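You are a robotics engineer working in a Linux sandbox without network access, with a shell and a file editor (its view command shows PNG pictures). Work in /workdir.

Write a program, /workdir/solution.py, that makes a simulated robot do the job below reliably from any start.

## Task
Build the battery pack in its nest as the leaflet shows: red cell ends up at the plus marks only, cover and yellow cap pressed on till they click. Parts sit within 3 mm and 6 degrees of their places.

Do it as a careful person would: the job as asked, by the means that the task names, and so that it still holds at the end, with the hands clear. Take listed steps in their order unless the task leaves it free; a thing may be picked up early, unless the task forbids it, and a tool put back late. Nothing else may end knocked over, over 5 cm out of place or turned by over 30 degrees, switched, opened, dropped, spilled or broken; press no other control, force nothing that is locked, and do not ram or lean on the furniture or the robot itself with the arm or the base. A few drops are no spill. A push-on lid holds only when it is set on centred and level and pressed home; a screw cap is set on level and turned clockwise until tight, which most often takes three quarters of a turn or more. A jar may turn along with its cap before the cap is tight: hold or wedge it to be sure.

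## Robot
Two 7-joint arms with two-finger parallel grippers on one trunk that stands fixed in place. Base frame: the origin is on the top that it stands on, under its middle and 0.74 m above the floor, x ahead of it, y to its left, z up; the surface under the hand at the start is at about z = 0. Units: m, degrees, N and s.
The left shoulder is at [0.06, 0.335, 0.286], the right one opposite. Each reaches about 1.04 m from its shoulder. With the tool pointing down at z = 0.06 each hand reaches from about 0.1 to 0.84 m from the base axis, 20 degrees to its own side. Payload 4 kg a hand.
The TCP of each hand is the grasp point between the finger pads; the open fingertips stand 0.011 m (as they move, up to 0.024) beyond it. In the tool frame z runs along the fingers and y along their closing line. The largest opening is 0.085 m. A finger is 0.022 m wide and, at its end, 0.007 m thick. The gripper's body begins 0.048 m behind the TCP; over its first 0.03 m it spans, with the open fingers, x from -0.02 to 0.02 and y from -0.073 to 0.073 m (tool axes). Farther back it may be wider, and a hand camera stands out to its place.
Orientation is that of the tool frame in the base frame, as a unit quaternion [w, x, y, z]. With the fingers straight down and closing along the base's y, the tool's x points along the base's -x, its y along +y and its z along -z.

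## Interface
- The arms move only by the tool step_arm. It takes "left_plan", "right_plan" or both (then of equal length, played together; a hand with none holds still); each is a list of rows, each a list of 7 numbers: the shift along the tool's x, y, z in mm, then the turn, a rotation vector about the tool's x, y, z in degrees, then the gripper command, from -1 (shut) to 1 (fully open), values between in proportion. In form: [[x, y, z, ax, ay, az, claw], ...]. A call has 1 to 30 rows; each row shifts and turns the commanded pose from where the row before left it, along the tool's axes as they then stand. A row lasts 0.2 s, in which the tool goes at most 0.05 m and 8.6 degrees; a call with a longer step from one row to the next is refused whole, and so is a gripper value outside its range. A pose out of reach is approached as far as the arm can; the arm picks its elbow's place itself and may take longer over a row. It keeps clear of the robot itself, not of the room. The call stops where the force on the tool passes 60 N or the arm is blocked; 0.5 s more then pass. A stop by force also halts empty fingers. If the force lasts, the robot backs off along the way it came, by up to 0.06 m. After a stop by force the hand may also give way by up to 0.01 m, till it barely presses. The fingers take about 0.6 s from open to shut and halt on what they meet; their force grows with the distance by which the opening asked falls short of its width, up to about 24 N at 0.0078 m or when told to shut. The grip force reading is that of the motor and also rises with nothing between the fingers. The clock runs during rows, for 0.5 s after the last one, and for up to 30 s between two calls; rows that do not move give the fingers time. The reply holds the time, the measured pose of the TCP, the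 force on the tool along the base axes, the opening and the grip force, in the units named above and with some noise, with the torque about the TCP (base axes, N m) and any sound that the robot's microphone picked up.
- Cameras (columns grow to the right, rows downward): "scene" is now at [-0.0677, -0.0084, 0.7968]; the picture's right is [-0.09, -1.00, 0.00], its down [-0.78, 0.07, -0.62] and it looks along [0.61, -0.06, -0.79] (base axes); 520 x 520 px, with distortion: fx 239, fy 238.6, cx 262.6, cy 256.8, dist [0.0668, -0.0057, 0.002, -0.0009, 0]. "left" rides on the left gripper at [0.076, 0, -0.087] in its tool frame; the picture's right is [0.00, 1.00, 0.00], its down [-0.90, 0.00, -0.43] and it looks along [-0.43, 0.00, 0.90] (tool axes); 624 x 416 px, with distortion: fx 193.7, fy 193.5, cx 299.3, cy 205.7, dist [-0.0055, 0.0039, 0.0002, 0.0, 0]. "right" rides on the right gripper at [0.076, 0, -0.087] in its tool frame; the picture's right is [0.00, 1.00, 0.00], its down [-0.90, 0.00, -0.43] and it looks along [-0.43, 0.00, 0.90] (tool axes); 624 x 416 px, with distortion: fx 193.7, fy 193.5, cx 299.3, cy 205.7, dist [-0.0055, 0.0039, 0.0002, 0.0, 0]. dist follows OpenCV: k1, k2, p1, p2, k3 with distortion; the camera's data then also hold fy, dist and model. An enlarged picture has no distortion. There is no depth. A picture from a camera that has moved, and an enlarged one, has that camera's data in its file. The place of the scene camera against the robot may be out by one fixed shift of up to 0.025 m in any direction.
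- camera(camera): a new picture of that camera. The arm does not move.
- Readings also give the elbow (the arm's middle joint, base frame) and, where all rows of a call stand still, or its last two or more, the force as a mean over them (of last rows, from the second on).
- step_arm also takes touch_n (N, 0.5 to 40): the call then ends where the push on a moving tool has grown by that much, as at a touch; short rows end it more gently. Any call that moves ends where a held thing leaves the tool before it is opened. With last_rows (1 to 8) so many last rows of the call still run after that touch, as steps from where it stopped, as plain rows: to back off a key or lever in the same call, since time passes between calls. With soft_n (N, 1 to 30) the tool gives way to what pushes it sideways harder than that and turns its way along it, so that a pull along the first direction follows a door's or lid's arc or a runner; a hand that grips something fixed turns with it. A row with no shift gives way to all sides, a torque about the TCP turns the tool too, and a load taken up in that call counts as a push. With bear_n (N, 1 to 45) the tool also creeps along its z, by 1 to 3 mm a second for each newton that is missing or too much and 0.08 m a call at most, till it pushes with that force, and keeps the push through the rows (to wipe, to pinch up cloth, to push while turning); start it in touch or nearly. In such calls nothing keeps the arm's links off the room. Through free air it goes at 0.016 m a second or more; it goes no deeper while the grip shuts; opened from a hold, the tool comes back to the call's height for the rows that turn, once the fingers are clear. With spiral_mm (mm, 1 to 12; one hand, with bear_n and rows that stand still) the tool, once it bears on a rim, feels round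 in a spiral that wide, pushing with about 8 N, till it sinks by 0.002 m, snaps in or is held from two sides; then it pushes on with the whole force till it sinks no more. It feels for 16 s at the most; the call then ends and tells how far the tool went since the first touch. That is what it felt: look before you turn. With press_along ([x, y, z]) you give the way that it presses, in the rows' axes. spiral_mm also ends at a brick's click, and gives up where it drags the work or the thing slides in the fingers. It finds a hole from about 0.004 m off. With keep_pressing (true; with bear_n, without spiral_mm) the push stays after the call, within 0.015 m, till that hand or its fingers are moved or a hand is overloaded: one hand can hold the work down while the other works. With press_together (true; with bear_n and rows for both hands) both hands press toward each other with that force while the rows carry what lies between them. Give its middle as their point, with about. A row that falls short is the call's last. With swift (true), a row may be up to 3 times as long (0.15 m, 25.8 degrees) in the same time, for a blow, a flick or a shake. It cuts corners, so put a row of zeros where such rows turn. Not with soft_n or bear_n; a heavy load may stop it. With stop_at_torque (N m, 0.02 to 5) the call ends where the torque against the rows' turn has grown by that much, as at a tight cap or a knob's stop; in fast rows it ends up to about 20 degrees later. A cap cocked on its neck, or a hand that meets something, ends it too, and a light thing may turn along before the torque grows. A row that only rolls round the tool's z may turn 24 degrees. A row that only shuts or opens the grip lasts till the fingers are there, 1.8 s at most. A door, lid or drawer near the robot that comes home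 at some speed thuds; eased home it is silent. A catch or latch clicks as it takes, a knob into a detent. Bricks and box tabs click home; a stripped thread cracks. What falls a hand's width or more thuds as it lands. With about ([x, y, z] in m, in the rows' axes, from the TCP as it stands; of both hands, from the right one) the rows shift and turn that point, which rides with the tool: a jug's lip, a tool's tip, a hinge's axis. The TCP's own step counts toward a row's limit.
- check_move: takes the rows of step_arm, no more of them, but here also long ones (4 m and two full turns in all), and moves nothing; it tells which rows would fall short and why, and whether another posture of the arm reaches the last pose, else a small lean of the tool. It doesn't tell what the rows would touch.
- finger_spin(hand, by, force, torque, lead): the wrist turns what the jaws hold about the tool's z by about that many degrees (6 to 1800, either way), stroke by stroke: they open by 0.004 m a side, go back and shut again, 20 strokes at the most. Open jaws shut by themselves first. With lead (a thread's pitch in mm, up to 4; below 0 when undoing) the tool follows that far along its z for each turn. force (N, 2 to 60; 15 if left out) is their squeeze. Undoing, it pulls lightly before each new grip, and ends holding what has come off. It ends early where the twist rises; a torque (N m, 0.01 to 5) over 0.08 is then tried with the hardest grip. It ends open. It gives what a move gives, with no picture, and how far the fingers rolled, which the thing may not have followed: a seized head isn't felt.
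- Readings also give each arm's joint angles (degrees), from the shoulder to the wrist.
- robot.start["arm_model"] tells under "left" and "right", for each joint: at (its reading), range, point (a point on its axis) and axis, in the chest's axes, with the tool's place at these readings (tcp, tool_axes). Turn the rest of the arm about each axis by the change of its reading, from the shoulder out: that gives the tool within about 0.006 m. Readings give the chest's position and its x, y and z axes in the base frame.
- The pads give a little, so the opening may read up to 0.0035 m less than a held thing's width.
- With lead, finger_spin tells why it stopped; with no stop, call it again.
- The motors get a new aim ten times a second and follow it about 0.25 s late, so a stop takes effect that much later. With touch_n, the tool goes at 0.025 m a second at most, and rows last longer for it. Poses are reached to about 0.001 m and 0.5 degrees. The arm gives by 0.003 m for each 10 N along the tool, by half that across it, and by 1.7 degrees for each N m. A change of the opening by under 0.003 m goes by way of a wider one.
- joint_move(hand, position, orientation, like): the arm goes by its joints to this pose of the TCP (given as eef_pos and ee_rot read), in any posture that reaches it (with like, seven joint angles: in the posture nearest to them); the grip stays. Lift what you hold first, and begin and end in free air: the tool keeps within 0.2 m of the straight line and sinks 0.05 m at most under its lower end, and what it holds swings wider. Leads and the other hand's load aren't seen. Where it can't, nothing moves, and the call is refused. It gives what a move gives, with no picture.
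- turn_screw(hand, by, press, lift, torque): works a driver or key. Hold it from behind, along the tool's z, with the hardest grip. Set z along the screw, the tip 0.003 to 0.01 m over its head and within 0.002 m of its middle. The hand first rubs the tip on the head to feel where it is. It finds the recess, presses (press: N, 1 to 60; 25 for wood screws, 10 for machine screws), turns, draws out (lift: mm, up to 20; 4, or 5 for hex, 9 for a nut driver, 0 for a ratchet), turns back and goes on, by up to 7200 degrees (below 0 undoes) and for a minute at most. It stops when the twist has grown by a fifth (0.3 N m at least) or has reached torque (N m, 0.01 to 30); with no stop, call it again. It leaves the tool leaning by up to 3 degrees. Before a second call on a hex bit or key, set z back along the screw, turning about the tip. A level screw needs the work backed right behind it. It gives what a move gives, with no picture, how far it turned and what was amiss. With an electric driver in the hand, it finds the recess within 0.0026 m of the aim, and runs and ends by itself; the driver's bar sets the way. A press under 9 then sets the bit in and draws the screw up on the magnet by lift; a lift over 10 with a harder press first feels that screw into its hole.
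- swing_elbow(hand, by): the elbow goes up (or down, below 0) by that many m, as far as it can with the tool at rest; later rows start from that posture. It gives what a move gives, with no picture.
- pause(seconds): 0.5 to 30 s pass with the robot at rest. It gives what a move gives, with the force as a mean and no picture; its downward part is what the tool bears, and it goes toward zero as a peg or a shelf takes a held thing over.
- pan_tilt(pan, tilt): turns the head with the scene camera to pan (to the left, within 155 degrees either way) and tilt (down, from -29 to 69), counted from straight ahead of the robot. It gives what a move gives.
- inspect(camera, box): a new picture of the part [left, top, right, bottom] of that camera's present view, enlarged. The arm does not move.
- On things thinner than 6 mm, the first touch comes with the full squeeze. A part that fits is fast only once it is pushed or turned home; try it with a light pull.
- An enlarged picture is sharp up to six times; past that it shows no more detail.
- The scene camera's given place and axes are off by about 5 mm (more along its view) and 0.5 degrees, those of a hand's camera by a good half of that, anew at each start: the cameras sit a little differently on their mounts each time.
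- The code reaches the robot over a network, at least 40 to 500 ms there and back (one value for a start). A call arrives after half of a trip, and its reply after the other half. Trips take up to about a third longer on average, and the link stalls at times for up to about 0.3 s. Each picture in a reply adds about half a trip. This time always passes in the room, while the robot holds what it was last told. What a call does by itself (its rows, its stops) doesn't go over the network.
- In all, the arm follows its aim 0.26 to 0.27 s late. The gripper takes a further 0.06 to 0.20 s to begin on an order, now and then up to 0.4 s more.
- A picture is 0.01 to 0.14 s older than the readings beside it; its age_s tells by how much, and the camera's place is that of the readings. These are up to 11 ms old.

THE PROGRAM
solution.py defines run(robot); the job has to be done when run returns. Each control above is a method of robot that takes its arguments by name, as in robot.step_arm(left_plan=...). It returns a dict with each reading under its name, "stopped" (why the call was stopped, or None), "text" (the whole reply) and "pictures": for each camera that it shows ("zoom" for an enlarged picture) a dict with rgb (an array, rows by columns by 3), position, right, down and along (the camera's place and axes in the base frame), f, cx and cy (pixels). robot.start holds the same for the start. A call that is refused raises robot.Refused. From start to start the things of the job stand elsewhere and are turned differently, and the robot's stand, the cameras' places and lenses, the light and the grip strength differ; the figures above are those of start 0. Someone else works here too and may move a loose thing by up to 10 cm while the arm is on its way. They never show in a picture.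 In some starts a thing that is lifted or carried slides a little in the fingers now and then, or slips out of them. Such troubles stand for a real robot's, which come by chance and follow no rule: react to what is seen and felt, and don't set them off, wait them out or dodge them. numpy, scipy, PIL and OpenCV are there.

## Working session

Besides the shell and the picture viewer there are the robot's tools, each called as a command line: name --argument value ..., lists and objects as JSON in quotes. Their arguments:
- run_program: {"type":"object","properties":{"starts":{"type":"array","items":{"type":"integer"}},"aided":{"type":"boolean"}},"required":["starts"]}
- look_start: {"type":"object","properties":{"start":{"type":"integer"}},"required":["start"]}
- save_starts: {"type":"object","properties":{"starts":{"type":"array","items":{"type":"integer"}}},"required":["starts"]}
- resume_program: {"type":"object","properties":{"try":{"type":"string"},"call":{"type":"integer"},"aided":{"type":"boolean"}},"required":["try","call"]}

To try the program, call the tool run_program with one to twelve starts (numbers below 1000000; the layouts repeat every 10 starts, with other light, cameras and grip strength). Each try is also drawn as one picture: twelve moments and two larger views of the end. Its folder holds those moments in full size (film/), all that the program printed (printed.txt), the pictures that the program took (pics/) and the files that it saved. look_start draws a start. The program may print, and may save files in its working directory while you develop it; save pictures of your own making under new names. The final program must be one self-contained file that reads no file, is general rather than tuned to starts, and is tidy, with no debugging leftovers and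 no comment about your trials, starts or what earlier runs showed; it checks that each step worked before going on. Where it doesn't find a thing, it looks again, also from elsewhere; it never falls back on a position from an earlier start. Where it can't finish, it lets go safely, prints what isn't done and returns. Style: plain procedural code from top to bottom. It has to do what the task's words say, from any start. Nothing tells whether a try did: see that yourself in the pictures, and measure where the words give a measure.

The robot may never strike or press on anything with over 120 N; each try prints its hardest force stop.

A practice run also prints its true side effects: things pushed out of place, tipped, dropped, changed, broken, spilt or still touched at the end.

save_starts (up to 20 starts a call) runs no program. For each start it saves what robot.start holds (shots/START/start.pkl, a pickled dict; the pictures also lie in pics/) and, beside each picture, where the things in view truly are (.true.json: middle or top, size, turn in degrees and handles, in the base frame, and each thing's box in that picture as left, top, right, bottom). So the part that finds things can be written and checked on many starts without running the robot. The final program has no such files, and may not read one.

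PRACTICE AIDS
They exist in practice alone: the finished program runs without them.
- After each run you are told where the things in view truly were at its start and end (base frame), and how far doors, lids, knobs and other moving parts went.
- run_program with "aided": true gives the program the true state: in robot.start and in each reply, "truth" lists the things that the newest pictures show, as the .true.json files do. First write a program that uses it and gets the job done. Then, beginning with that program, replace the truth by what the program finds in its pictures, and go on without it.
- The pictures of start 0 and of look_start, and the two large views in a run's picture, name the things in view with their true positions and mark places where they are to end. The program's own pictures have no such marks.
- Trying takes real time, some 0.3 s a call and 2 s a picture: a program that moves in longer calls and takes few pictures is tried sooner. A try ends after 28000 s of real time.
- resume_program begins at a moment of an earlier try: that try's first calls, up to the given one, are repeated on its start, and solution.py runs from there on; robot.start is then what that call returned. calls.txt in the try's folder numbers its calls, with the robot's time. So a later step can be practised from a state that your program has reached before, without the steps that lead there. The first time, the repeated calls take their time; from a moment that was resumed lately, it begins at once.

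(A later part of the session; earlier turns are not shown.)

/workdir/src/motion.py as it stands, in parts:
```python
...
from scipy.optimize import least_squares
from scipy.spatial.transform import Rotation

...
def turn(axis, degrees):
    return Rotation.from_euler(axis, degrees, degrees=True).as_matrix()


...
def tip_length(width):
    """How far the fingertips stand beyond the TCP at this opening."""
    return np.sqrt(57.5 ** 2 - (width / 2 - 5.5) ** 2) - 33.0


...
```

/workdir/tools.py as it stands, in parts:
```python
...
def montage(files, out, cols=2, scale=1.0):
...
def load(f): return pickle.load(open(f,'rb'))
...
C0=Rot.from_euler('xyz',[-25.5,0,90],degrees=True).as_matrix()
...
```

```bash
cd /workdir; python - <<'EOF'
from tools import *
import json
for k in range(10):
    st=load('shots/%d/start.pkl'%k)
    out=[]
    for h in ('left','right'):
        p=st['pictures'][h]; q=st[h+'_ee_rot']; R=Rot.from_quat([q[1],q[2],q[3],q[0]]).as_matrix()
        m=R.T@(np.array(p['position'])-st[h+'_eef_pos'])*1000
        C=np.stack([p['right'],p['down'],p['along']],1)
        s=load('runs/010_start%d/%s.pkl'%(k,h)); im=s['rgb'].reshape(-1,3).astype(float)
        blue=im[(im[:,2]>1.4*im[:,0])&(im[:,2]>80)]
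        white=im[(im.min(1)>150)&(im[:,2]<1.15*im[:,0])]
        out.append('%s f%.0f %.0f,%.0f %s %s | tab %s wh %s'%(np.round(m,0),p['f'],p['cx'],p['cy'],p['rgb'].shape[:2],np.round(Rot.from_matrix(R.T@C).as_euler('xyz',degrees=True),0),np.median(blue,0).astype(int),np.median(white,0).astype(int)))
    print(k,*out)
print(s['right'],s['position'],list(s))
EOF
grep -o '"name": "leaflet[^}]*}' -r runs/015_start0 shots | head -3;  grep -oh '"name": "[a-z ]*' -r runs/015_start0 shots | sort | uniq -c
```

```text
0 [ 77.   0. -86.] f194 299,206 (416, 624) [-25.  -0.  90.] | tab [ 67 108 148] wh [209 204 187] [ 75.   0. -87.] f194 299,206 (416, 624) [-25.  -0.  90.] | tab [ 76 123 163] wh [224 220 197]
1 [ 76.  -1. -86.] f194 299,206 (416, 624) [-25.   0.  90.] | tab [ 55  96 139] wh [184 186 175] [ 77.   1. -87.] f194 299,206 (416, 624) [-25.   0.  90.] | tab [ 65 108 155] wh [206 202 190]
2 [ 76.  -1. -87.] f194 299,206 (416, 624) [-25.   0.  90.] | tab [ 73 125 180] wh [228 229 221] [ 78.  -0. -87.] f194 299,206 (416, 624) [-26.   0.  90.] | tab [ 62 112 170] wh [197 204 202]
3 [ 76.  -1. -86.] f194 299,206 (416, 624) [-26.   0.  90.] | tab [ 79 137 194] wh [244 243 233] [ 78.  -0. -87.] f194 299,206 (416, 624) [-26.   0.  90.] | tab [ 83 141 196] wh [227 222 204]
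4 [ 76.   1. -87.] f194 299,206 (416, 624) [-25.   0.  90.] | tab [ 76 129 187] wh [230 230 228] [ 77.  -1. -87.] f194 299,206 (416, 624) [-25.   0.  90.] | tab [ 77 131 188] wh [220 221 217]
5 [ 77.   0. -86.] f194 299,206 (416, 624) [-26.  -0.  90.] | tab [ 69 116 169] wh [213 210 204] [ 75.   0. -87.] f194 299,206 (416, 624) [-26.  -0.  90.] | tab [ 82 137 195] wh [217 216 208]
6 [ 76.   1. -87.] f194 299,206 (416, 624) [-25.  -0.  90.] | tab [ 78 127 181] wh [225 223 218] [ 76.  -1. -87.] f194 299,206 (416, 624) [-25.  -0.  90.] | tab [ 76 132 191] wh [213 224 214]
7 [ 76.   1. -87.] f194 299,206 (416, 624) [-25.   0.  90.] | tab [ 87 141 191] wh [246 240 225] [ 76.  -1. -86.] f194 299,206 (416, 624) [-25.   0.  90.] | tab [ 73 121 163] wh [210 209 192]
8 [ 77.  -0. -86.] f194 299,206 (416, 624) [-25.  -0.  90.] | tab [ 85 138 189] wh [246 244 227] [ 75.   1. -87.] f194 299,206 (416, 624) [-25.  -0.  90.] | tab [ 71 114 155] wh [217 210 193]
9 [ 76.   1. -87.] f194 299,206 (416, 624) [-25.   0.  90.] | tab [ 75 125 184] wh [236 233 226] [ 76.  -1. -87.] f194 299,206 (416, 624) [-25.   0.  90.] | tab [ 78 127 182] wh [240 231 215]
[ 0.002 -1.    -0.   ] [ 0.497 -0.241  0.416] ['position', 'right', 'down', 'along', 'f', 'cx', 'cy', 'age_s', 'rgb', 'tcp']
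     30 "name": "cell frame
     30 "name": "narrow bus plate
    300 "name": "pack cell
     30 "name": "pack shell
     30 "name": "protection board
     60 "name": "wide bus plate
```

```bash
cd /workdir; cat > src/vision.py <<'EOF'


# ---------------------------------------------------------------- shapes (mm)
# A part's own axes: x along its length toward the BUTTON end, z up from its foot.

def box(length, width, z0, z1, x=0.0, y=0.0, bevel=0.0):
    corners = {(x + a * (length / 2 - c), y + b * (width / 2 - d), z)
               for a in (-1, 1) for b in (-1, 1) for c, d in ((bevel, 0), (0, bevel)) for z in (z0, z1)}
    return np.array(sorted(corners), float)


def disc(diameter, z0, z1, x=0.0, y=0.0, n=20):
    angles = np.arange(n) * 2 * np.pi / n
    return np.array([(x + diameter / 2 * np.cos(a), y + diameter / 2 * np.sin(a), z)
                     for a in angles for z in sorted({z0, z1})])


def patch(length, width, z, x=0.0, y=0.0, nx=5, ny=3):
    return np.array([(x + a * length, y + b * width, z)
                     for a in np.linspace(-0.5, 0.5, nx) for b in np.linspace(-0.5, 0.5, ny)])


def border(length, width, *heights):
    steps = np.linspace(-0.45, 0.45, 4)
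    return np.array([p for z in heights for s in (-0.5, 0.5) for t in steps
                     for p in ((t * length, s * width, z), (s * length, t * width, z))])


def dots(places, z):
    return np.array([(x, y, z) for x, y in places], float)


def faces(points):
    """The planes that bound a convex solid; None for a flat shape."""
    return np.unique(ConvexHull(points).equations.round(6), axis=0) if np.ptp(points, axis=0).min() > 0 else None


def placed(points, pose):
    return points @ pose[1].T + pose[0]


def level(x, y, z, yaw):
    return np.array([x, y, z], float), turn('z', yaw)


def yaw_of(R):
    return np.degrees(np.arctan2(R[1, 0], R[0, 0]))


def wrap(degrees, period=360.0):
    return (degrees + period / 2) % period - period / 2


COLUMNS = [-43.0, -21.5, 0.0, 21.5, 43.0]
SOCKETS = [(x, y) for x in COLUMNS for y in (12.5, -12.5)]
RACK_HOLES = [(x, y) for y in (23.0, -23.0) for x in (84.0, 42.0, 0.0, -42.0, -84.0)]
TABS = [-43.0, -10.75, 32.25]
BETWEEN = [(x + 10.75, 0) for x in COLUMNS[:4]]


def cell_model(end):
    top = [('red', disc(12, 65, 65, n=10))] if end == 'red' else [('neutral', disc(11, 65, 65, n=10))]
    return dict(size=(18, 18, 65), period=0,
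                spots=top + [('neutral', disc(3, 65, 65, n=4)), ('not blue', disc(16, 65, 65, n=10)),
                             ('green', disc(6, 30, 42, n=4)), ('not ' + top[0][0], disc(17.4, 65, 65, n=10))],
                edges=[('green', disc(18, 0, 64.5)),
                       ('red', disc(16.3, 65, 65)) if end == 'red' else ('not green', disc(14.6, 65, 65))])


def plate_model(length):
    return dict(size=(length, 45, 16), period=180,
                spots=[('copper', border(length - 4, 41, 1)), ('copper', patch(length - 8, 20, 1)),
                       ('not copper', border(length + 5, 50, 0))],
                edges=[('warm', box(length, 45, 0, 1, bevel=1.7)), (None, box(2, 13, 1, 16))])


# For each kind of thing: its size, after how many degrees it looks the same, the colours that
# show at spots on and around it, and convex pieces with the tone that sets off their outlines.
MODELS = {
    'nest': dict(size=(175, 115, 18), period=360,
                 spots=[('red', patch(7, 40, 12.5, 74.7)),
                        ('red', dots([(x + a, -46 + b) for x in COLUMNS[::2] for a in (-5, 5) for b in (-5, 5)], 8.4)),
                        ('not red', dots([(x + a, -46 + b) for x in COLUMNS[1::2] for a in (-5, 5) for b in (-5, 5)], 8.4)),
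                        ('neutral', border(168, 110, 8)), ('blue', border(190, 130, 0))],
                 edges=[('red' if k % 2 == 0 else 'light', box(17.9, 17.9, 8.4, 8.4, x, -46)) for k, x in enumerate(COLUMNS)]
                 + [('not red' if k % 2 == 0 else 'dark', box(12.07, 2.66, 8.4, 8.4, x, -46)) for k, x in enumerate(COLUMNS)]
                 + [('not red', box(2.66, 12.07, 8.4, 8.4, x, -46)) for x in COLUMNS[::2]]
                 + [('warm', box(126.4, 68.8, 8.4, 18.3)), ('red', box(12.3, 47.5, 8.4, 12.8, 74.7, bevel=1))]),
    'rack': dict(size=(240, 96, 25), period=180,
                 spots=[('not neutral', dots(RACK_HOLES, 28)), ('green', dots(RACK_HOLES, 45)),
                        ('not blue', border(232, 88, 6)), ('neutral', patch(126, 0, 25, nx=4, ny=1)),
                        ('blue', border(252, 112, 0))],
                 edges=[('green', disc(18, 26, 70.5, x, y, 12)) for x, y in RACK_HOLES]),
    'shell': dict(size=(113, 56, 24), period=180,
                  spots=[('black', border(103, 46, 24)), ('black', patch(86, 25, 24)),
                         ('not black', border(121, 64, 0, 22))],
                  edges=[('dark', box(113, 55.8, 0, 19.3)), ('dark', box(107.4, 50, 19.3, 24.2))]
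                  + [('dark', disc(20.1, 24.2, 24.2, x, y)) for x, y in SOCKETS]),
    'plus cell': cell_model('red'),
    'minus cell': cell_model('grey'),
    'frame': dict(size=(108, 50, 16), period=360,
                  spots=[('grey', dots(BETWEEN + [(x, 0) for x in COLUMNS], 12)), ('not blue', border(105, 47, 14)),
                         ('not grey', dots(SOCKETS, 12)), ('not grey', border(116, 58, 0, 16)),
                         ('reddish', patch(0, 40, 15, 53, nx=1, ny=5))],
                  edges=[('warm', box(107.6, 50, 0, 16.2))]),
    'narrow plate': plate_model(17),
    'wide plate': plate_model(38.8),
    'board': dict(size=(104, 49, 22), period=360,
                  spots=[('green', border(99, 44, 1.6)), ('white', patch(11, 26, 22, -26)),
                         ('not green', border(111, 56, 0))],
                  edges=[('green', box(104, 48.6, 0, 1.6)),
                         ('pale', np.vstack([box(16, 32, 1.6, 20, -26, bevel=1.5), box(13, 29, 22, 22, -26, bevel=1)]))]
                  + [('red', box(7, 3.2, 1.7, 1.7, x, y)) for x in TABS for y in (-9.3, 9.3)]),
    'spring': dict(size=(10.4, 10.4, 12), period=0,
                   spots=[('steel', disc(8.5, 5, 11, n=8)), ('not steel', disc(20, 0, 12, n=10))],
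                   edges=[('dark', disc(10.4, 0, 12))]),
    'button': dict(size=(16, 36, 18), period=180,
                   spots=[('red', patch(11, 21, 17, nx=3, ny=5)), ('red', patch(8, 22, 3, nx=3, ny=3)),
                          ('not red', border(23, 42, 0, 17))],
                   edges=[('red', np.vstack([box(16, 26, 0, 15), box(12, 22, 17.5, 17.5)])), ('red', box(11.7, 36, 0, 2))]),
    'cover': dict(size=(113, 56, 78), period=360,
                  spots=[('black', border(107, 50, 70)), ('black', patch(30, 30, 70, 12)), ('black', border(107, 50, 4)),
                         ('not black', border(123, 66, 0, 70))],
                  edges=[('dark', box(113.3, 55.8, 0, 70.2)), ('dark', box(19, 35.5, 74.4, 74.4, -26)),
                         ('dark', box(20, 30, 70.2, 70.2, 43))]),
    'cap': dict(size=(29, 45, 12.3), period=180,
                spots=[('yellow', border(24, 40, 12)), ('yellow', patch(12, 24, 12)), ('not yellow', border(36, 52, 0, 12)),
                       ('blue', border(50, 66, 0))],
                edges=[('warm', np.vstack([box(28.6, 44.6, 0, 11.3), box(26.6, 42.6, 12.3, 12.3)]))]),
}


# ---------------------------------------------------------------- pictures

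TABLE_COLOUR = np.array([0.335, 0.565, 0.83])   # the blue top, with white at one


def ramp(value, low, high):
    return np.clip((value - low) / (high - low), 0, 1)


def balanced(rgb, hand):
    """The picture with the camera's cast and exposure taken out by way of the table's colour."""
    pixels = rgb[::4, ::4].reshape(-1, 3).astype(float)
    table = pixels[(pixels[:, 2] > 1.5 * pixels[:, 0]) & (pixels[:, 2] > 1.15 * pixels[:, 1]) & (pixels[:, 2] > 60)]
    if len(table) > 0.03 * len(pixels):
        table = table[table[:, 2] >= np.median(table[:, 2])]
        gains[hand] = TABLE_COLOUR / np.median(table, axis=0)
    return cv2.GaussianBlur((rgb * gains.get(hand, 1 / 220)).astype(np.float32), (0, 0), 0.8)


def colour(view, name):
    """How surely each pixel has this colour, from 0 to 1."""
    if name.startswith('not '):
        return 1 - colour(view, name[4:])
    if name not in view['colours']:
        r, g, b = cv2.split(view['image'])
        top = np.maximum(np.maximum(r, g), b) + 0.03
        dull = ramp((top - 0.03 - np.minimum(np.minimum(r, g), b)) / top, 0.42, 0.25)
        view['colours'][name] = {
            'blue': lambda: ramp((b - r) / top, 0.25, 0.42) * ramp((b - g) / top, 0.0, 0.15),
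            'green': lambda: ramp((g - np.maximum(r, b)) / top, 0.05, 0.2),
            'red': lambda: ramp((r - g) / top, 0.3, 0.55) * ramp((g - b) / top, 0.22, 0.12),
            'reddish': lambda: ramp((r - g) / top, 0.0, 0.3),
            'copper': lambda: ramp((r - g) / top, 0.18, 0.33) * ramp((g - b) / top, 0.06, 0.14),
            'yellow': lambda: ramp((g - b) / top, 0.25, 0.45) * ramp((r - g) / top, -0.1, 0.0) * ramp(g, 0.3, 0.45),
            'neutral': lambda: dull,
            'black': lambda: ramp(top, 0.5, 0.36) * ramp((b - r) / top, 0.45, 0.3) * ramp(abs(g - (r + b) / 2) / top, 0.25, 0.12),
            'grey': lambda: dull * ramp(top, 0.3, 0.42) * ramp(r, 0.95, 0.8),
            'steel': lambda: dull * ramp(r, 0.8, 0.6),
            'white': lambda: dull * ramp(r, 0.55, 0.75),
        }[name]()
    return view['colours'][name]


def tone(view, name):
    """A plain mix of the colour channels, in which edges keep their true place."""
    if name.startswith('not '):
        return -tone(view, name[4:])
    mix = {'light': (0.33, 0.33, 0.33), 'dark': (-0.2, -0.3, -0.5), 'pale': (1, 0, 0), 'red': (1, -1, 0),
           'green': (-0.3, 1, -0.7), 'warm': (1, 0, -1)}[name]
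    return view['image'] @ np.float32(mix)


def project(view, points):
    local = (points - view['eye']) @ view['axes']
    return view['centre'] + view['f'] * local[..., :2] / np.maximum(local[..., 2:], 1.0)


def sample(image, pixels, outside):
    flat = pixels.reshape(-1, 2).T
    values = ndimage.map_coordinates(image, flat[::-1], order=1, cval=outside)
    return values.reshape(pixels.shape[:-1])


def hidden(eye, points, planes, margin=0.4):
    """Which points lie behind or inside a convex solid as seen from the eye."""
    start = planes[:, :3] @ eye + planes[:, 3] + margin
    slope = (points - eye) @ planes[:, :3].T
    cross = -start / np.where(abs(slope) < 1e-9, 1e-9, slope)
    enter = np.where(slope < 0, cross, 0).max(axis=1)
    leave = np.where(slope >= 0, cross, 1).min(axis=1)
    return enter < np.minimum(leave, 1)


def finger_solids(width):
    tip, half = tip_length(width), width / 2
    return [box(span, depth, tip - z0, tip - z1, y=side * (half + depth / 2 - 0.6))
            for side in (-1, 1) for span, depth, z0, z1 in ((24, 9.5, 39, -1), (26, 16, 50, 7), (42, 36, 90, 36))]


def likeness(view, kind, floor, poses):
    """How well the colours agree with the thing standing at each pose (x, y, yaw), from 0 to 1."""
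    cos, sin = np.cos(np.radians(poses[:, 2:])), np.sin(np.radians(poses[:, 2:]))
    total = np.zeros(len(poses))
    for name, spots in MODELS[kind]['spots']:
        x, y, z = spots.T
        world = np.stack(np.broadcast_arrays(poses[:, :1] + cos * x - sin * y, poses[:, 1:2] + sin * x + cos * y, floor + z), -1)
        pixels = np.clip(project(view, world) + 1.5, 0, np.array(view['image'].shape[1::-1]) + 1).astype(int)
        values = np.pad(colour(view, name), 1, constant_values=0.3)[pixels[..., 1], pixels[..., 0]]
        total += np.log(0.03 + 0.97 * values.mean(axis=1))
    return np.exp(total / len(MODELS[kind]['spots']))


def search(view, kind, floor, centre, radius, avoid=()):
    """The pose within the radius where the picture looks most like this thing, and its likeness."""
    model = MODELS[kind]
    step = min(model['size'][1] / 5, model['size'][0] / 3, 9, radius / 2)
    swing = np.degrees(2.5 * step / max(model['size'][:2])) if model['period'] else 0
    ticks = np.arange(-radius, radius + 0.1, step)
    places = np.array([(x, y) for x in ticks for y in ticks if np.hypot(x, y) <= radius]) + centre[:2]
    name, spots = model['spots'][0]
    near = np.ones((int(2 * np.hypot(*spots[:, :2].T).min() * view['f'] / (view['eye'][2] - floor)) + 5,) * 2, np.uint8)
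    pixels = project(view, np.c_[places, np.full(len(places), floor + spots[0, 2])])
    keep = sample(cv2.dilate(colour(view, name), near), pixels, 0) > 0.4
    for other in avoid:
        keep &= np.hypot(*(places - other[:2]).T) > 15
    if not keep.any():
        return None, 0.0
    yaws = np.arange(0, model['period'], swing) if swing else [0.0]
    poses = np.vstack([np.c_[places[keep], np.full(keep.sum(), yaw)] for yaw in yaws])
    scores = np.concatenate([likeness(view, kind, floor, poses[k:k + 5000]) for k in range(0, len(poses), 5000)])
    nudges = np.array([(a, b, c) for a in (-1, 0, 1) for b in (-1, 0, 1) for c in (-1, 0, 1)]) * [step, step, swing]
    for scale, count in ((0.5, 40), (0.25, 20), (0.12, 8), (0.06, 4)):
        poses = (poses[np.argsort(-scores)[:count], None] + nudges * scale).reshape(-1, 3)
        scores = likeness(view, kind, floor, poses)
    best = poses[scores >= scores.max() - 0.003]
    x, y, yaw = best[np.hypot(*(best[:, :2] - best[0, :2]).T) < step][:, :].mean(axis=0)
    return level(x, y, floor, best[0, 2]), scores.max()


def outline(view, kind, pose, span):
    """Points on the thing's outlines, each with the edge found within span (mm) of it in the picture."""
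    pieces = [(name, points, faces(points)) for name, points in MODELS[kind]['edges']]
    eye = (view['eye'] - pose[0]) @ pose[1]
    scale = view['f'] / np.linalg.norm(eye - [0, 0, MODELS[kind]['size'][2] / 2])
    reach_px = max(2, int(span * scale))
    offsets = np.arange(-reach_px - 2, reach_px + 3.0)
    found = []
    for name, points, own in pieces:
        if name is None:
            continue
        pixels = project(view, placed(points, pose))
        hull = cv2.convexHull(pixels.astype(np.float32), returnPoints=False)[:, 0]
        marks, normals = [], []
        for a, b in zip(hull, np.roll(hull, -1)):
            dx, dy = pixels[b] - pixels[a]
            length = np.hypot(dx, dy)
            count = min(40, int(length / 7 + 0.8))
            for t in (np.arange(count) + 0.5) / max(count, 1):
                marks.append(points[a] + t * (points[b] - points[a]))
                normals.append((dy / length, -dx / length))
        if not marks:
            continue
        marks, normals = np.array(marks), np.array(normals)
        at = project(view, placed(marks, pose))
        normals *= np.sign(((at - pixels.mean(axis=0)) * normals).sum(axis=1))[:, None]
        seen = ((at > 4) & (at < np.array(view['image'].shape[1::-1]) - 5)).all(axis=1)
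        for other_name, other, planes in pieces:
            if planes is not None and planes is not own:
                seen &= ~hidden(eye, marks, planes)
                if other_name == name and own is not None:
                    ring = cv2.convexHull(project(view, placed(other, pose)).astype(np.float32))
                    seen &= [cv2.pointPolygonTest(ring, tuple(map(float, p)), False) < 0 for p in at + 1.5 * normals]
        for planes in view['fingers']:
            seen &= ~hidden(view['eye'], placed(marks, pose), planes, 0)
        if not seen.any():
            continue
        marks, normals, at = marks[seen], normals[seen], at[seen]
        profile = sample(tone(view, name), at[:, None] + normals[:, None] * offsets[:, None], np.nan)
        drop = np.nan_to_num(profile[:, :-2] - profile[:, 2:]) / 2
        peak = drop[:, 1:-1].argmax(axis=1) + 1
        left, mid, right = (drop[np.arange(len(peak)), peak + k] for k in (-1, 0, 1))
        shift = offsets[peak + 1] + 0.5 * np.clip((left - right) / np.minimum(left - 2 * mid + right, -1e-6), -1, 1)
        clear = (mid >= left) & (mid >= right) & (mid > 0.008)
        found.append(np.c_[marks, at + normals * shift[:, None], normals / scale, clear])
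    return np.vstack(found) if found else np.zeros((0, 8))


def misfit(view, pose, edges):
    """How far (mm) the found edges lie from the outline at this pose."""
    return ((project(view, placed(edges[:, :3], pose)) - edges[:, 3:5]) * edges[:, 5:7]).sum(axis=1)


def shifted(pose, change):
    return pose[0] + pose[1] @ change[:3], pose[1] @ Rotation.from_rotvec(change[3:], degrees=True).as_matrix()


def fit(view, kind, pose, freedom, spans=(3.0, 2.0, 1.2, 0.8)):
    """Lay the thing's outline on the picture's edges. freedom: how far it may shift (mm) and turn
    (degrees) along its own axes. Returns the pose and the share of the outline that then has an edge."""
    freedom, x = np.array(freedom, float), np.zeros(6)
    for span in spans:
        edges = outline(view, kind, shifted(pose, x * freedom), span)
        good = edges[edges[:, 7] > 0]
        if len(good) < 6:
            return pose, 0.0
        x = least_squares(lambda x: np.r_[misfit(view, shifted(pose, x * freedom), good), 0.15 * x],
                          x, loss='cauchy', f_scale=span / 5, max_nfev=10).x
    pose = shifted(pose, x * freedom)
    tolerance = max(0.45, 1.2 * np.hypot(*edges[0, 5:7]))
    return pose, (abs(misfit(view, pose, good)) < tolerance).sum() / len(edges)
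EOF
sed -i 's/^from scipy.spatial.transform import Rotation/from scipy.spatial import ConvexHull\nfrom scipy.spatial.transform import Rotation/; s/^jaws = {}  .*/&\ngains = {}      # hand -> colour balance of its camera/' src/motion.py
cat > off.py <<'EOF'
import sys,time
from tools import montage,load,glob,C0,Image
exec(open('src/motion.py').read()+open('src/vision.py').read())
np.set_printoptions(precision=2,suppress=True,linewidth=200)
CAM=np.load('tmp/cam.npy')
def mkview(f,hand=None,cal=True):
    p=load(f); hand=hand or p['hand']; t,R=p['tcp']
    if abs(t).max()<5: t=t*1000
    C=np.stack([p['right'],p['down'],p['along']],1); m=(CAM[:6] if hand=='left' else CAM[6:])*cal
    eye=t+C@C0.T@(np.array([76.4,0,-86.6])+m[:3]); C=C@Rotation.from_rotvec(m[3:],degrees=True).as_matrix()
    w=p.get('w',85)
    return dict(rgb=p['rgb'],image=balanced(p['rgb'],hand),colours={},eye=eye,axes=C,f=p['f'],centre=np.array([p['cx'],p['cy']]),fingers=[faces(placed(s,(t,R))) for s in finger_solids(w)],tool=(t,R))
def draw(view,kind,pose,im=None,edges=True):
    im=np.ascontiguousarray(view['rgb'].copy()) if im is None else im
    if pose is None: return im
    if edges:
        e=outline(view,kind,pose,0.8); m=misfit(view,pose,e)
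        for q,c,d in zip(project(view,placed(e[:,:3],pose)),e[:,7],m):
            cv2.circle(im,tuple((q*16).astype(int)),20,(0,255,255) if c and abs(d)<0.45 else (255,0,255),-1,cv2.LINE_AA,4)
    else:
        for n,P in MODELS[kind]['edges']: cv2.polylines(im,[(cv2.convexHull(project(view,placed(P,pose)).astype(np.float32))*16).astype(np.int32)],True,(255,0,255),1,cv2.LINE_AA,4)
    return im
def ps(pose): return 'none' if pose is None else '%s %s'%(pose[0].round(1),Rotation.from_matrix(pose[1]).as_euler('xyz',degrees=True).round(1))
EOF
cat > tmp/o1.py <<'EOF'
exec(open('off.py').read())
ims=[]
for k in range(10):
    t0=time.time(); line=''
    for h in ('left','right'):
        v=mkview('runs/010_start%d/%s.pkl'%(k,h),h,False); im=v['rgb'].copy()
        line+='\n  '+h[0]
        for kind,fl in (('nest',0),('rack',0),('shell',0),('frame',0),('cap',0),('board',0),('cover',0),('narrow plate',4),('wide plate',4),('button',4)):
            p,s=search(v,kind,fl,np.array([420,v['eye'][1]]),400)
            line+=' %s %.2f'%(kind[:5],s)
            if s>0.6: draw(v,kind,p,im,False)
        ims.append(im)
    print(k,'%.1fs'%(time.time()-t0),line)
montage(ims[:6],'tmp/m.png',2)
EOF
python tmp/o1.py
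```

```text
0 2.7s 
  l nest 0.91 rack 0.60 shell 0.82 frame 0.85 cap 0.48 board 1.00 cover 0.86 narro 1.00 wide  1.00 butto 1.00
  r nest 0.98 rack 0.81 shell 0.97 frame 0.98 cap 0.98 board 0.72 cover 0.68 narro 0.97 wide  0.65 butto 0.72
1 2.7s 
  l nest 0.92 rack 0.58 shell 0.82 frame 0.84 cap 0.47 board 1.00 cover 0.87 narro 1.00 wide  1.00 butto 1.00
  r nest 0.99 rack 0.84 shell 0.97 frame 0.96 cap 0.97 board 0.78 cover 0.76 narro 0.80 wide  0.58 butto 0.72
2 2.6s 
  l nest 0.92 rack 0.59 shell 0.83 frame 0.85 cap 0.47 board 0.99 cover 0.89 narro 0.96 wide  0.95 butto 0.98
  r nest 0.97 rack 0.79 shell 0.98 frame 0.95 cap 0.94 board 0.78 cover 0.73 narro 0.40 wide  0.33 butto 0.72
3 2.5s 
  l nest 0.92 rack 0.54 shell 0.83 frame 0.84 cap 0.41 board 0.99 cover 0.87 narro 0.96 wide  0.98 butto 1.00
  r nest 0.97 rack 0.78 shell 0.93 frame 0.95 cap 0.88 board 0.77 cover 0.75 narro 0.66 wide  0.47 butto 0.72
4 2.7s 
  l nest 0.93 rack 0.58 shell 0.83 frame 0.84 cap 0.45 board 1.00 cover 0.83 narro 1.00 wide  1.00 butto 1.00
  r nest 0.98 rack 0.81 shell 0.97 frame 0.93 cap 0.95 board 0.77 cover 0.71 narro 1.00 wide  0.99 butto 0.72
5 2.7s 
  l nest 0.98 rack 0.56 shell 0.82 frame 0.85 cap 0.47 board 1.00 cover 0.79 narro 1.00 wide  1.00 butto 0.97
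  r nest 0.81 rack 0.76 shell 0.94 frame 0.94 cap 0.99 board 0.75 cover 0.76 narro 0.41 wide  0.30 butto 0.72
6 2.4s 
  l nest 0.96 rack 0.56 shell 0.88 frame 0.81 cap 0.46 board 0.99 cover 0.85 narro 0.99 wide  1.00 butto 0.96
  r nest 0.85 rack 0.82 shell 0.93 frame 0.95 cap 1.00 board 0.72 cover 0.76 narro 0.40 wide  0.31 butto 0.72
7 2.6s 
  l nest 0.95 rack 0.56 shell 0.93 frame 0.80 cap 0.47 board 0.91 cover 0.77 narro 0.95 wide  0.91 butto 0.96
  r nest 0.79 rack 0.77 shell 0.96 frame 0.92 cap 0.99 board 0.73 cover 0.74 narro 0.39 wide  0.32 butto 0.72
8 2.5s 
  l nest 0.89 rack 0.58 shell 0.83 frame 0.81 cap 0.45 board 0.98 cover 0.82 narro 0.96 wide  0.96 butto 1.00
  r nest 0.97 rack 0.82 shell 0.96 frame 0.96 cap 1.00 board 0.93 cover 0.76 narro 0.74 wide  0.55 butto 0.72
9 2.6s 
  l nest 0.52 rack 0.58 shell 0.84 frame 0.83 cap 0.58 board 1.00 cover 0.87 narro 1.00 wide  1.00 butto 1.00
  r nest 0.98 rack 0.94 shell 0.94 frame 0.98 cap 0.46 board 0.98 cover 0.73 narro 1.00 wide  1.00 butto 0.76
```

View /workdir/tmp/m.png

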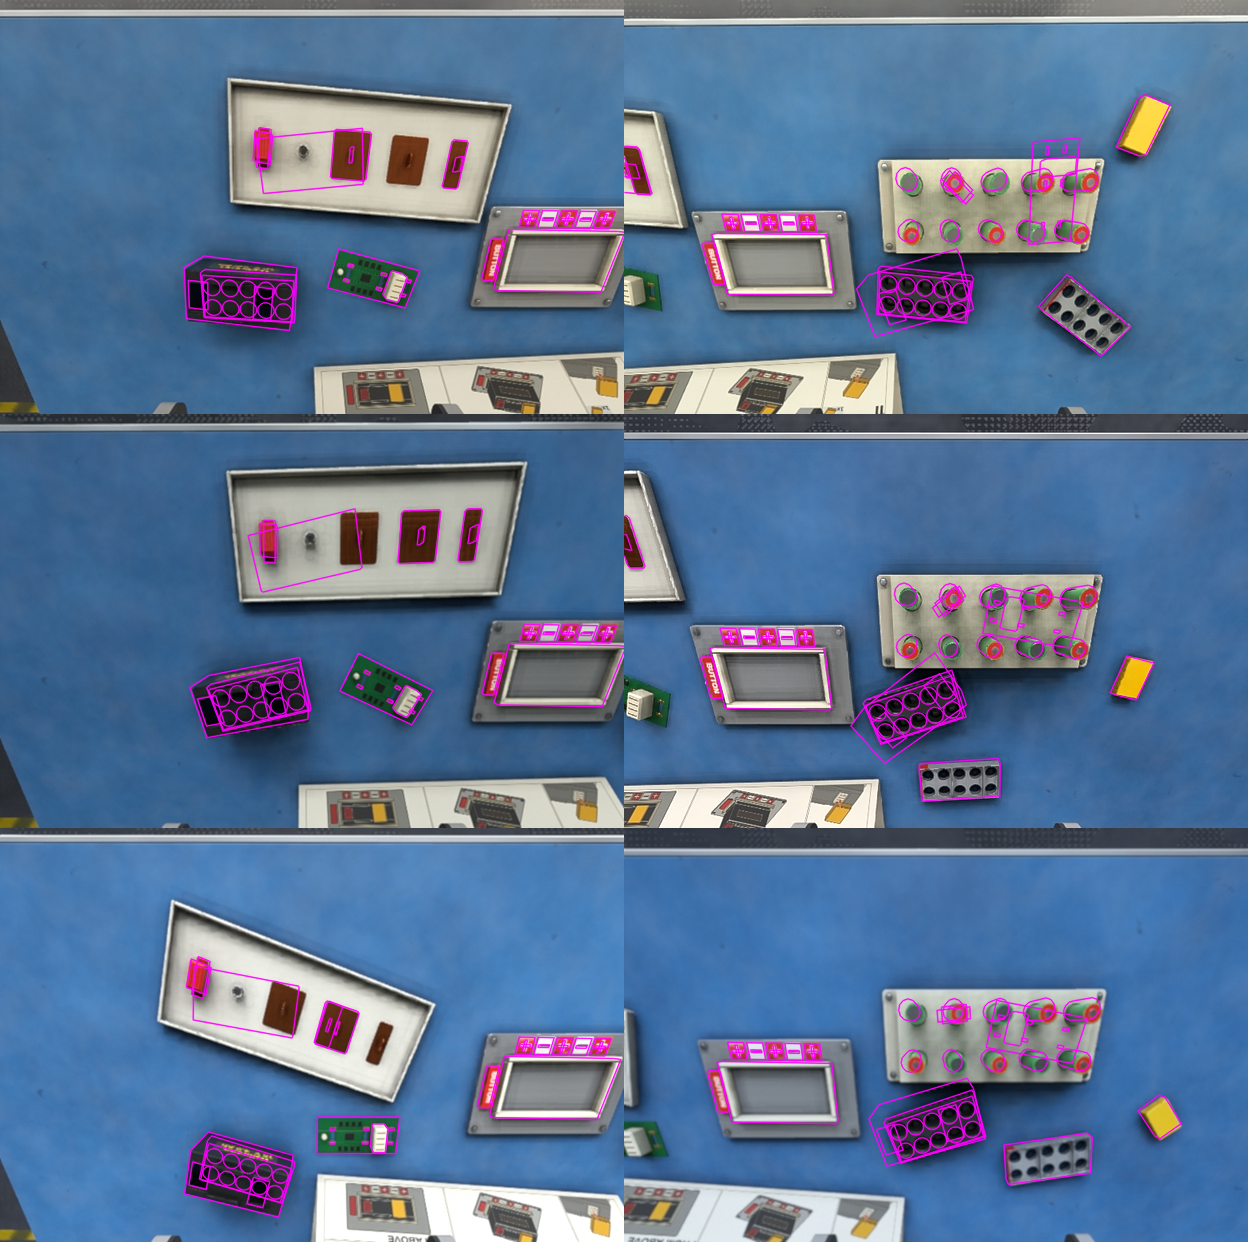

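```bash
cd /workdir; python - <<'EOF'
s=open('src/vision.py').read()
s=s.replace('''def border(length, width, *heights):
    steps = np.linspace(-0.45, 0.45, 4)
    return np.array([p for z in heights for s in (-0.5, 0.5) for t in steps
                     for p in ((t * length, s * width, z), (s * length, t * width, z))])
''','''def border(length, width, *heights):
    """Spots along a rectangle. Given at two heights, a spot counts if it agrees at either."""
    steps = np.linspace(-0.42, 0.42, 4)
    return np.array([[p for s in (-0.5, 0.5) for t in steps
                      for p in ((t * length, s * width, z), (s * length, t * width, z))] for z in heights])
''')
a=s.index('def likeness'); b=s.index('def outline')
s=s[:a]+'''def likeness(view, spots, floor, poses):
    """How well the colours agree with a thing that stands at each pose (x, y, yaw), from 0 to 1."""
    px, py, yaw = poses.T[:, :, None, None]
    cos, sin = np.cos(np.radians(yaw)), np.sin(np.radians(yaw))
    total = np.ones(len(poses))
    for name, points in spots:
        x, y, z = np.moveaxis(points, -1, 0)
        world = np.stack(np.broadcast_arrays(px + cos * x - sin * y, py + sin * x + cos * y, floor + z), -1)
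        pixels = np.clip(project(view, world) + 1.5, 0, np.array(view['image'].shape[1::-1]) + 1).astype(int)
        values = np.pad(colour(view, name), 1, constant_values=0.3)[pixels[..., 1], pixels[..., 0]]
        total *= 0.03 + 0.97 * values.max(axis=1).mean(axis=1)
    return total


def search(view, kind, floor, centre, radius, avoid=()):
    """The pose within the radius where the picture looks most like this thing, and its likeness."""
    model = MODELS[kind]
    step = min(model['size'][1] / 5, model['size'][0] / 4, 8)
    swing = np.degrees(2.5 * step / max(model['size'][:2])) if model['period'] else 0
    ticks = np.arange(-int(radius / step), int(radius / step) + 1) * step
    places = np.stack(np.meshgrid(ticks, ticks), -1).reshape(-1, 2) + centre[:2]
    name, points = model['spots'][0]
    points = points.reshape(-1, 3)
    near = int(2 * np.hypot(*points[:, :2].T).min() * view['f'] / (view['eye'][2] - floor - points[0, 2])) + 5
    pixels = project(view, np.c_[places, np.full(len(places), floor + points[0, 2])])
    keep = sample(cv2.dilate(colour(view, name), np.ones((near, near), np.uint8)), pixels, 0) > 0.4
    for other in avoid:
        keep &= np.hypot(*(places - other[:2]).T) > 20
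    if not keep.any():
        return None, 0.0
    yaws = np.arange(0, model['period'], swing) if swing else [0.0]
    poses = np.vstack([np.c_[places[keep], np.full(keep.sum(), yaw)] for yaw in yaws])
    scores = np.concatenate([likeness(view, model['spots'], floor, poses[k:k + 5000]) for k in range(0, len(poses), 5000)])
    nudges = np.array([(a, b, c) for a in (-1, 0, 1) for b in (-1, 0, 1) for c in (-1, 0, 1)]) * [step, step, swing]
    for scale, count in ((0.5, 60), (0.25, 30), (0.12, 12), (0.06, 6)):
        poses = np.unique((poses[np.argsort(-scores)[:count], None] + nudges * scale).reshape(-1, 3), axis=0)
        scores = likeness(view, model['spots'], floor, poses)
    best = poses[scores.argmax()]
    alike = (scores > 0.98 * scores.max()) & (abs(poses - best) <= [step, step, swing]).all(axis=1)
    x, y, yaw = poses[alike].mean(axis=0)
    return level(x, y, floor, yaw), scores.max()


'''+s[b:]
s=s.replace('''spots=[('red', patch(7, 40, 12.5, 74.7)),''','''spots=[('reddish', patch(7, 40, 12.5, 74.7)),''')
s=s.replace('''spots=[('not neutral', dots(RACK_HOLES, 28)), ('green', dots(RACK_HOLES, 45)),
                        ('not blue', border(232, 88, 6)), ('neutral', patch(126, 0, 25, nx=4, ny=1)),
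                        ('blue', border(252, 112, 0))],''','''spots=[('green', np.array([dots(RACK_HOLES, z) for z in (30, 48)])),
                        ('not blue', border(230, 86, 6)), ('neutral', patch(126, 0, 25, nx=4, ny=1)),
                        ('blue', border(254, 112, 0, 25))],''')
s=s.replace("('not steel', disc(20, 0, 12, n=10))","('not steel', border(19, 19, 0, 12))")
s+='''

def locate(view, kind, floor, centre, radius, avoid=()):
    """Find a thing that stands on a level floor. Returns its pose and how sure that is, from 0 to 1."""
    pose, score = search(view, kind, floor, centre, radius, avoid)
    if score < 0.2:
        return None, 0.0
    freedom = (5, 5, 0, 0, 0, 5 if MODELS[kind]['period'] else 0)
    pose, share = fit(view, kind, pose, freedom)
    if kind == 'cover':
        other, other_share = fit(view, kind, shifted(pose, [0, 0, 0, 0, 0, 180]), freedom)
        if other_share > share:
            pose, share = other, other_share
    return pose, score * share
'''
open('src/vision.py','w').write(s)
EOF
cat > tmp/o1.py <<'EOF'
exec(open('off.py').read())
ims=[]
K=(('nest',0),('rack',0),('shell',0),('frame',0),('cap',0),('board',0),('cover',0),('narrow plate',4),('wide plate',4),('button',4))
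print('   ',*['%-9s'%k[:8] for k,_ in K])
for k in range(10):
    for h in ('left','right'):
        v=mkview('runs/010_start%d/%s.pkl'%(k,h),h,False); im=v['rgb'].copy(); line=''
        for kind,fl in K:
            p,s0=search(v,kind,fl,np.array([420,v['eye'][1]]),330)
            p,s=locate(v,kind,fl,np.array([420,v['eye'][1]]),330)
            line+=' %2d %2d %3s'%(s0*99,s*99,'%d'%yaw_of(p[1]) if s>.3 and kind in('cover','frame','board') else '')
            if s>0.3: draw(v,kind,p,im,False)
        ims.append(im); print(k,h[0],line)
montage(ims[10:16],'tmp/m.png',2)
EOF
python tmp/o1.py
```

```text
    nest      rack      shell     frame     cap       board     cover     narrow p  wide pla  button   
0 l  67 49      9  0     67 11     46  7      4  0     99 99  76 62 55  84 99 99     99 99     99 94    
0 r  97 73     83 40     99 75     99 52  55 99 87     38  4     31  8     90 90     27 25     36 12    
1 l  71 60      5  0     61 11     42  0      4  0     99 96  65 67 44  99 99 72     99 74     99 62    
1 r  99 80     83 42     99 75     97 72  93 99 99     42  8     44 12     52 52     19  0     36 12    
2 l  75 60     10  0     70 12     46  8      4  0     97 85  89 83 76  74 82 57     94 54     99 72    
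2 r  99 76     82 45     99 44     99 60 100 98 73     43  3     38 13      7  0      3  0     36 13    
3 l  75 55     11  0     71 14     43  0      3  0     96 92  78 68 58  97 98 53     95 64     99 64    
3 r  96 71     78 16     98 63     99 54 121 68 60     45  4     36 13     27 27     11  0     36  0    
4 l  75 57      9  0     69 15     43  0      3  0     99 99  86 61 59  66 99 99     99 99     99 93    
4 r  99 76     82 43     99 79     34  0     99 99     38  4     32  7     99 59     97 66     36 12    
5 l  98 74     10  0     72  9     48  0      4  0     98 94  77 56 49  96 99 94     99 67     99 88    
5 r  45 33     77 41     99 67     94 65  76 99 99     41  5     43 11      7  0      3  0     36  0    
6 l  92 62      8  0     86 20     40  7      4  0     99 99  93 66 54  67 97 97     99 95     99 94    
6 r  57 44     73 38     99 73     98 70  89 99 91     37  5     42  7      6  0      3  0     36 10    
7 l  84 51     14  0     99 28     38  0      4  0     83 74  97 50 35  65 81 36     88 47     99 75    
7 r  38 23     79 14     99 59     91 62  78 99 99     38  4     38 15      7  0      4  0     36  8    
8 l  67 45     11  0     65  9     44  0      4  0     88 79  82 57 44  92 97 57     93 63     99 86    
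8 r  95 64     84 24     99 80     99 66  71 99 95     36  5     39 11     41 41     16  0     37  0    
9 l  11  0      8  0     63 11     38  0     12  0     98 98  76 76 70  72 98 69     99 67     99 93    
9 r  98 61     99 59     96 80     99 67  59  4  0     92 90  76 34  8     99 99     99 99     49 19    
```

```bash
cd /workdir; cat > tmp/o2.py <<'EOF'
exec(open('off.py').read())
ims=[]
for f,kind,fl,c in (('011_start0/shell_a','shell',0,(387.2,-226.9)),('011_start0/cell0_a','plus cell',6,(462,-216)),('012_start0/cell6_a','minus cell',6,(462,-258)),('012_start0/frame_a','frame',0,(355.1,-433.35)),('012_start0/pn_a','narrow plate',4,(523.7,85.5)),('012_start0/pw1_a','wide plate',4,(527.6,137.4)),('012_start0/board_a','board',0,(399.8,162.4)),('013_start0/spring_a','spring',4,(535.85,248.8)),('013_start0/button_a','button',4,(538.8,290)),('013_start0/cover_a','cover',0,(392.4,316.2)),('013_start0/cap_a','cap',0,(560.8,-456.05))):
    v=mkview('runs/%s.pkl'%f); t=time.time()
    p0,s0=search(v,kind,fl,np.array(c)+[3,-4],20); p,s=locate(v,kind,fl,np.array(c)+[3,-4],20)
    if p is None: p,s=fit(v,kind,p0,(5,5,0,0,0,5))
    print(kind,ps(p0),'%.2f'%s0,ps(p),'%.2f'%s,(p[0][:2]-c).round(1),'%.1fs'%(time.time()-t)); ims.append(draw(v,kind,p))
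v=mkview('runs/010_start4/right.pkl','right',False); ims.append(np.dstack([colour(v,n)*255 for n in ('reddish','grey','blue')]).astype(np.uint8))
montage(ims,'tmp/m.png',3,0.85)
EOF
python tmp/o2.py
```

```text
shell [ 385.2 -225.8    0. ] [ 0.   0.  83.7] 0.62 [ 388.3 -226.5    0. ] [ 0.   0.  83.8] 0.46 [1.1 0.4] 0.1s
plus cell [ 462.3 -215.8    6. ] [0. 0. 0.] 1.00 [ 462.5 -216.     6. ] [0. 0. 0.] 0.77 [ 0.5 -0. ] 0.0s
minus cell [ 461.7 -258.     6. ] [0. 0. 0.] 1.00 [ 462.3 -258.1    6. ] [0. 0. 0.] 0.79 [ 0.3 -0.1] 0.0s
frame [ 354.6 -435.4    0. ] [ 0.   0.  56.3] 0.21 [ 355.5 -432.4    0. ] [ 0.   0.  55.5] 0.21 [0.4 0.9] 0.1s
narrow plate [522.6  85.4   4. ] [ 0.   0.  86.4] 1.00 [523.8  85.8   4. ] [ 0.   0.  85.6] 1.00 [0.1 0.3] 0.0s
wide plate [528.6 137.8   4. ] [ 0.   0.  86.4] 0.82 [527.7 137.1   4. ] [ 0.   0.  85.9] 0.81 [ 0.1 -0.3] 0.0s
board [400.6 162.    0. ] [ 0.   0.  76.1] 1.00 [399.8 162.8   0. ] [ 0.   0.  76.3] 0.93 [0.  0.4] 0.1s
spring [555.5 265.3   4. ] [0. 0. 0.] 0.75 [555.5 265.3   4. ] [0. 0. 0.] 0.00 [19.6 16.5] 0.0s
button [539.4 288.8   4. ] [ 0.   0.  84.9] 1.00 [539.  290.1   4. ] [ 0.   0.  85.8] 1.00 [0.2 0.1] 0.0s
cover [391.4 315.7   0. ] [ 0.   0.  85.1] 0.41 [392.8 316.1   0. ] [ 0.   0.  85.3] 0.25 [ 0.4 -0.1] 0.1s
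cap [ 561.9 -455.1    0. ] [ 0.   0.  72.5] 1.00 [ 561.  -455.9    0. ] [ 0.   0.  71.6] 1.00 [0.2 0.2] 0.1s
```

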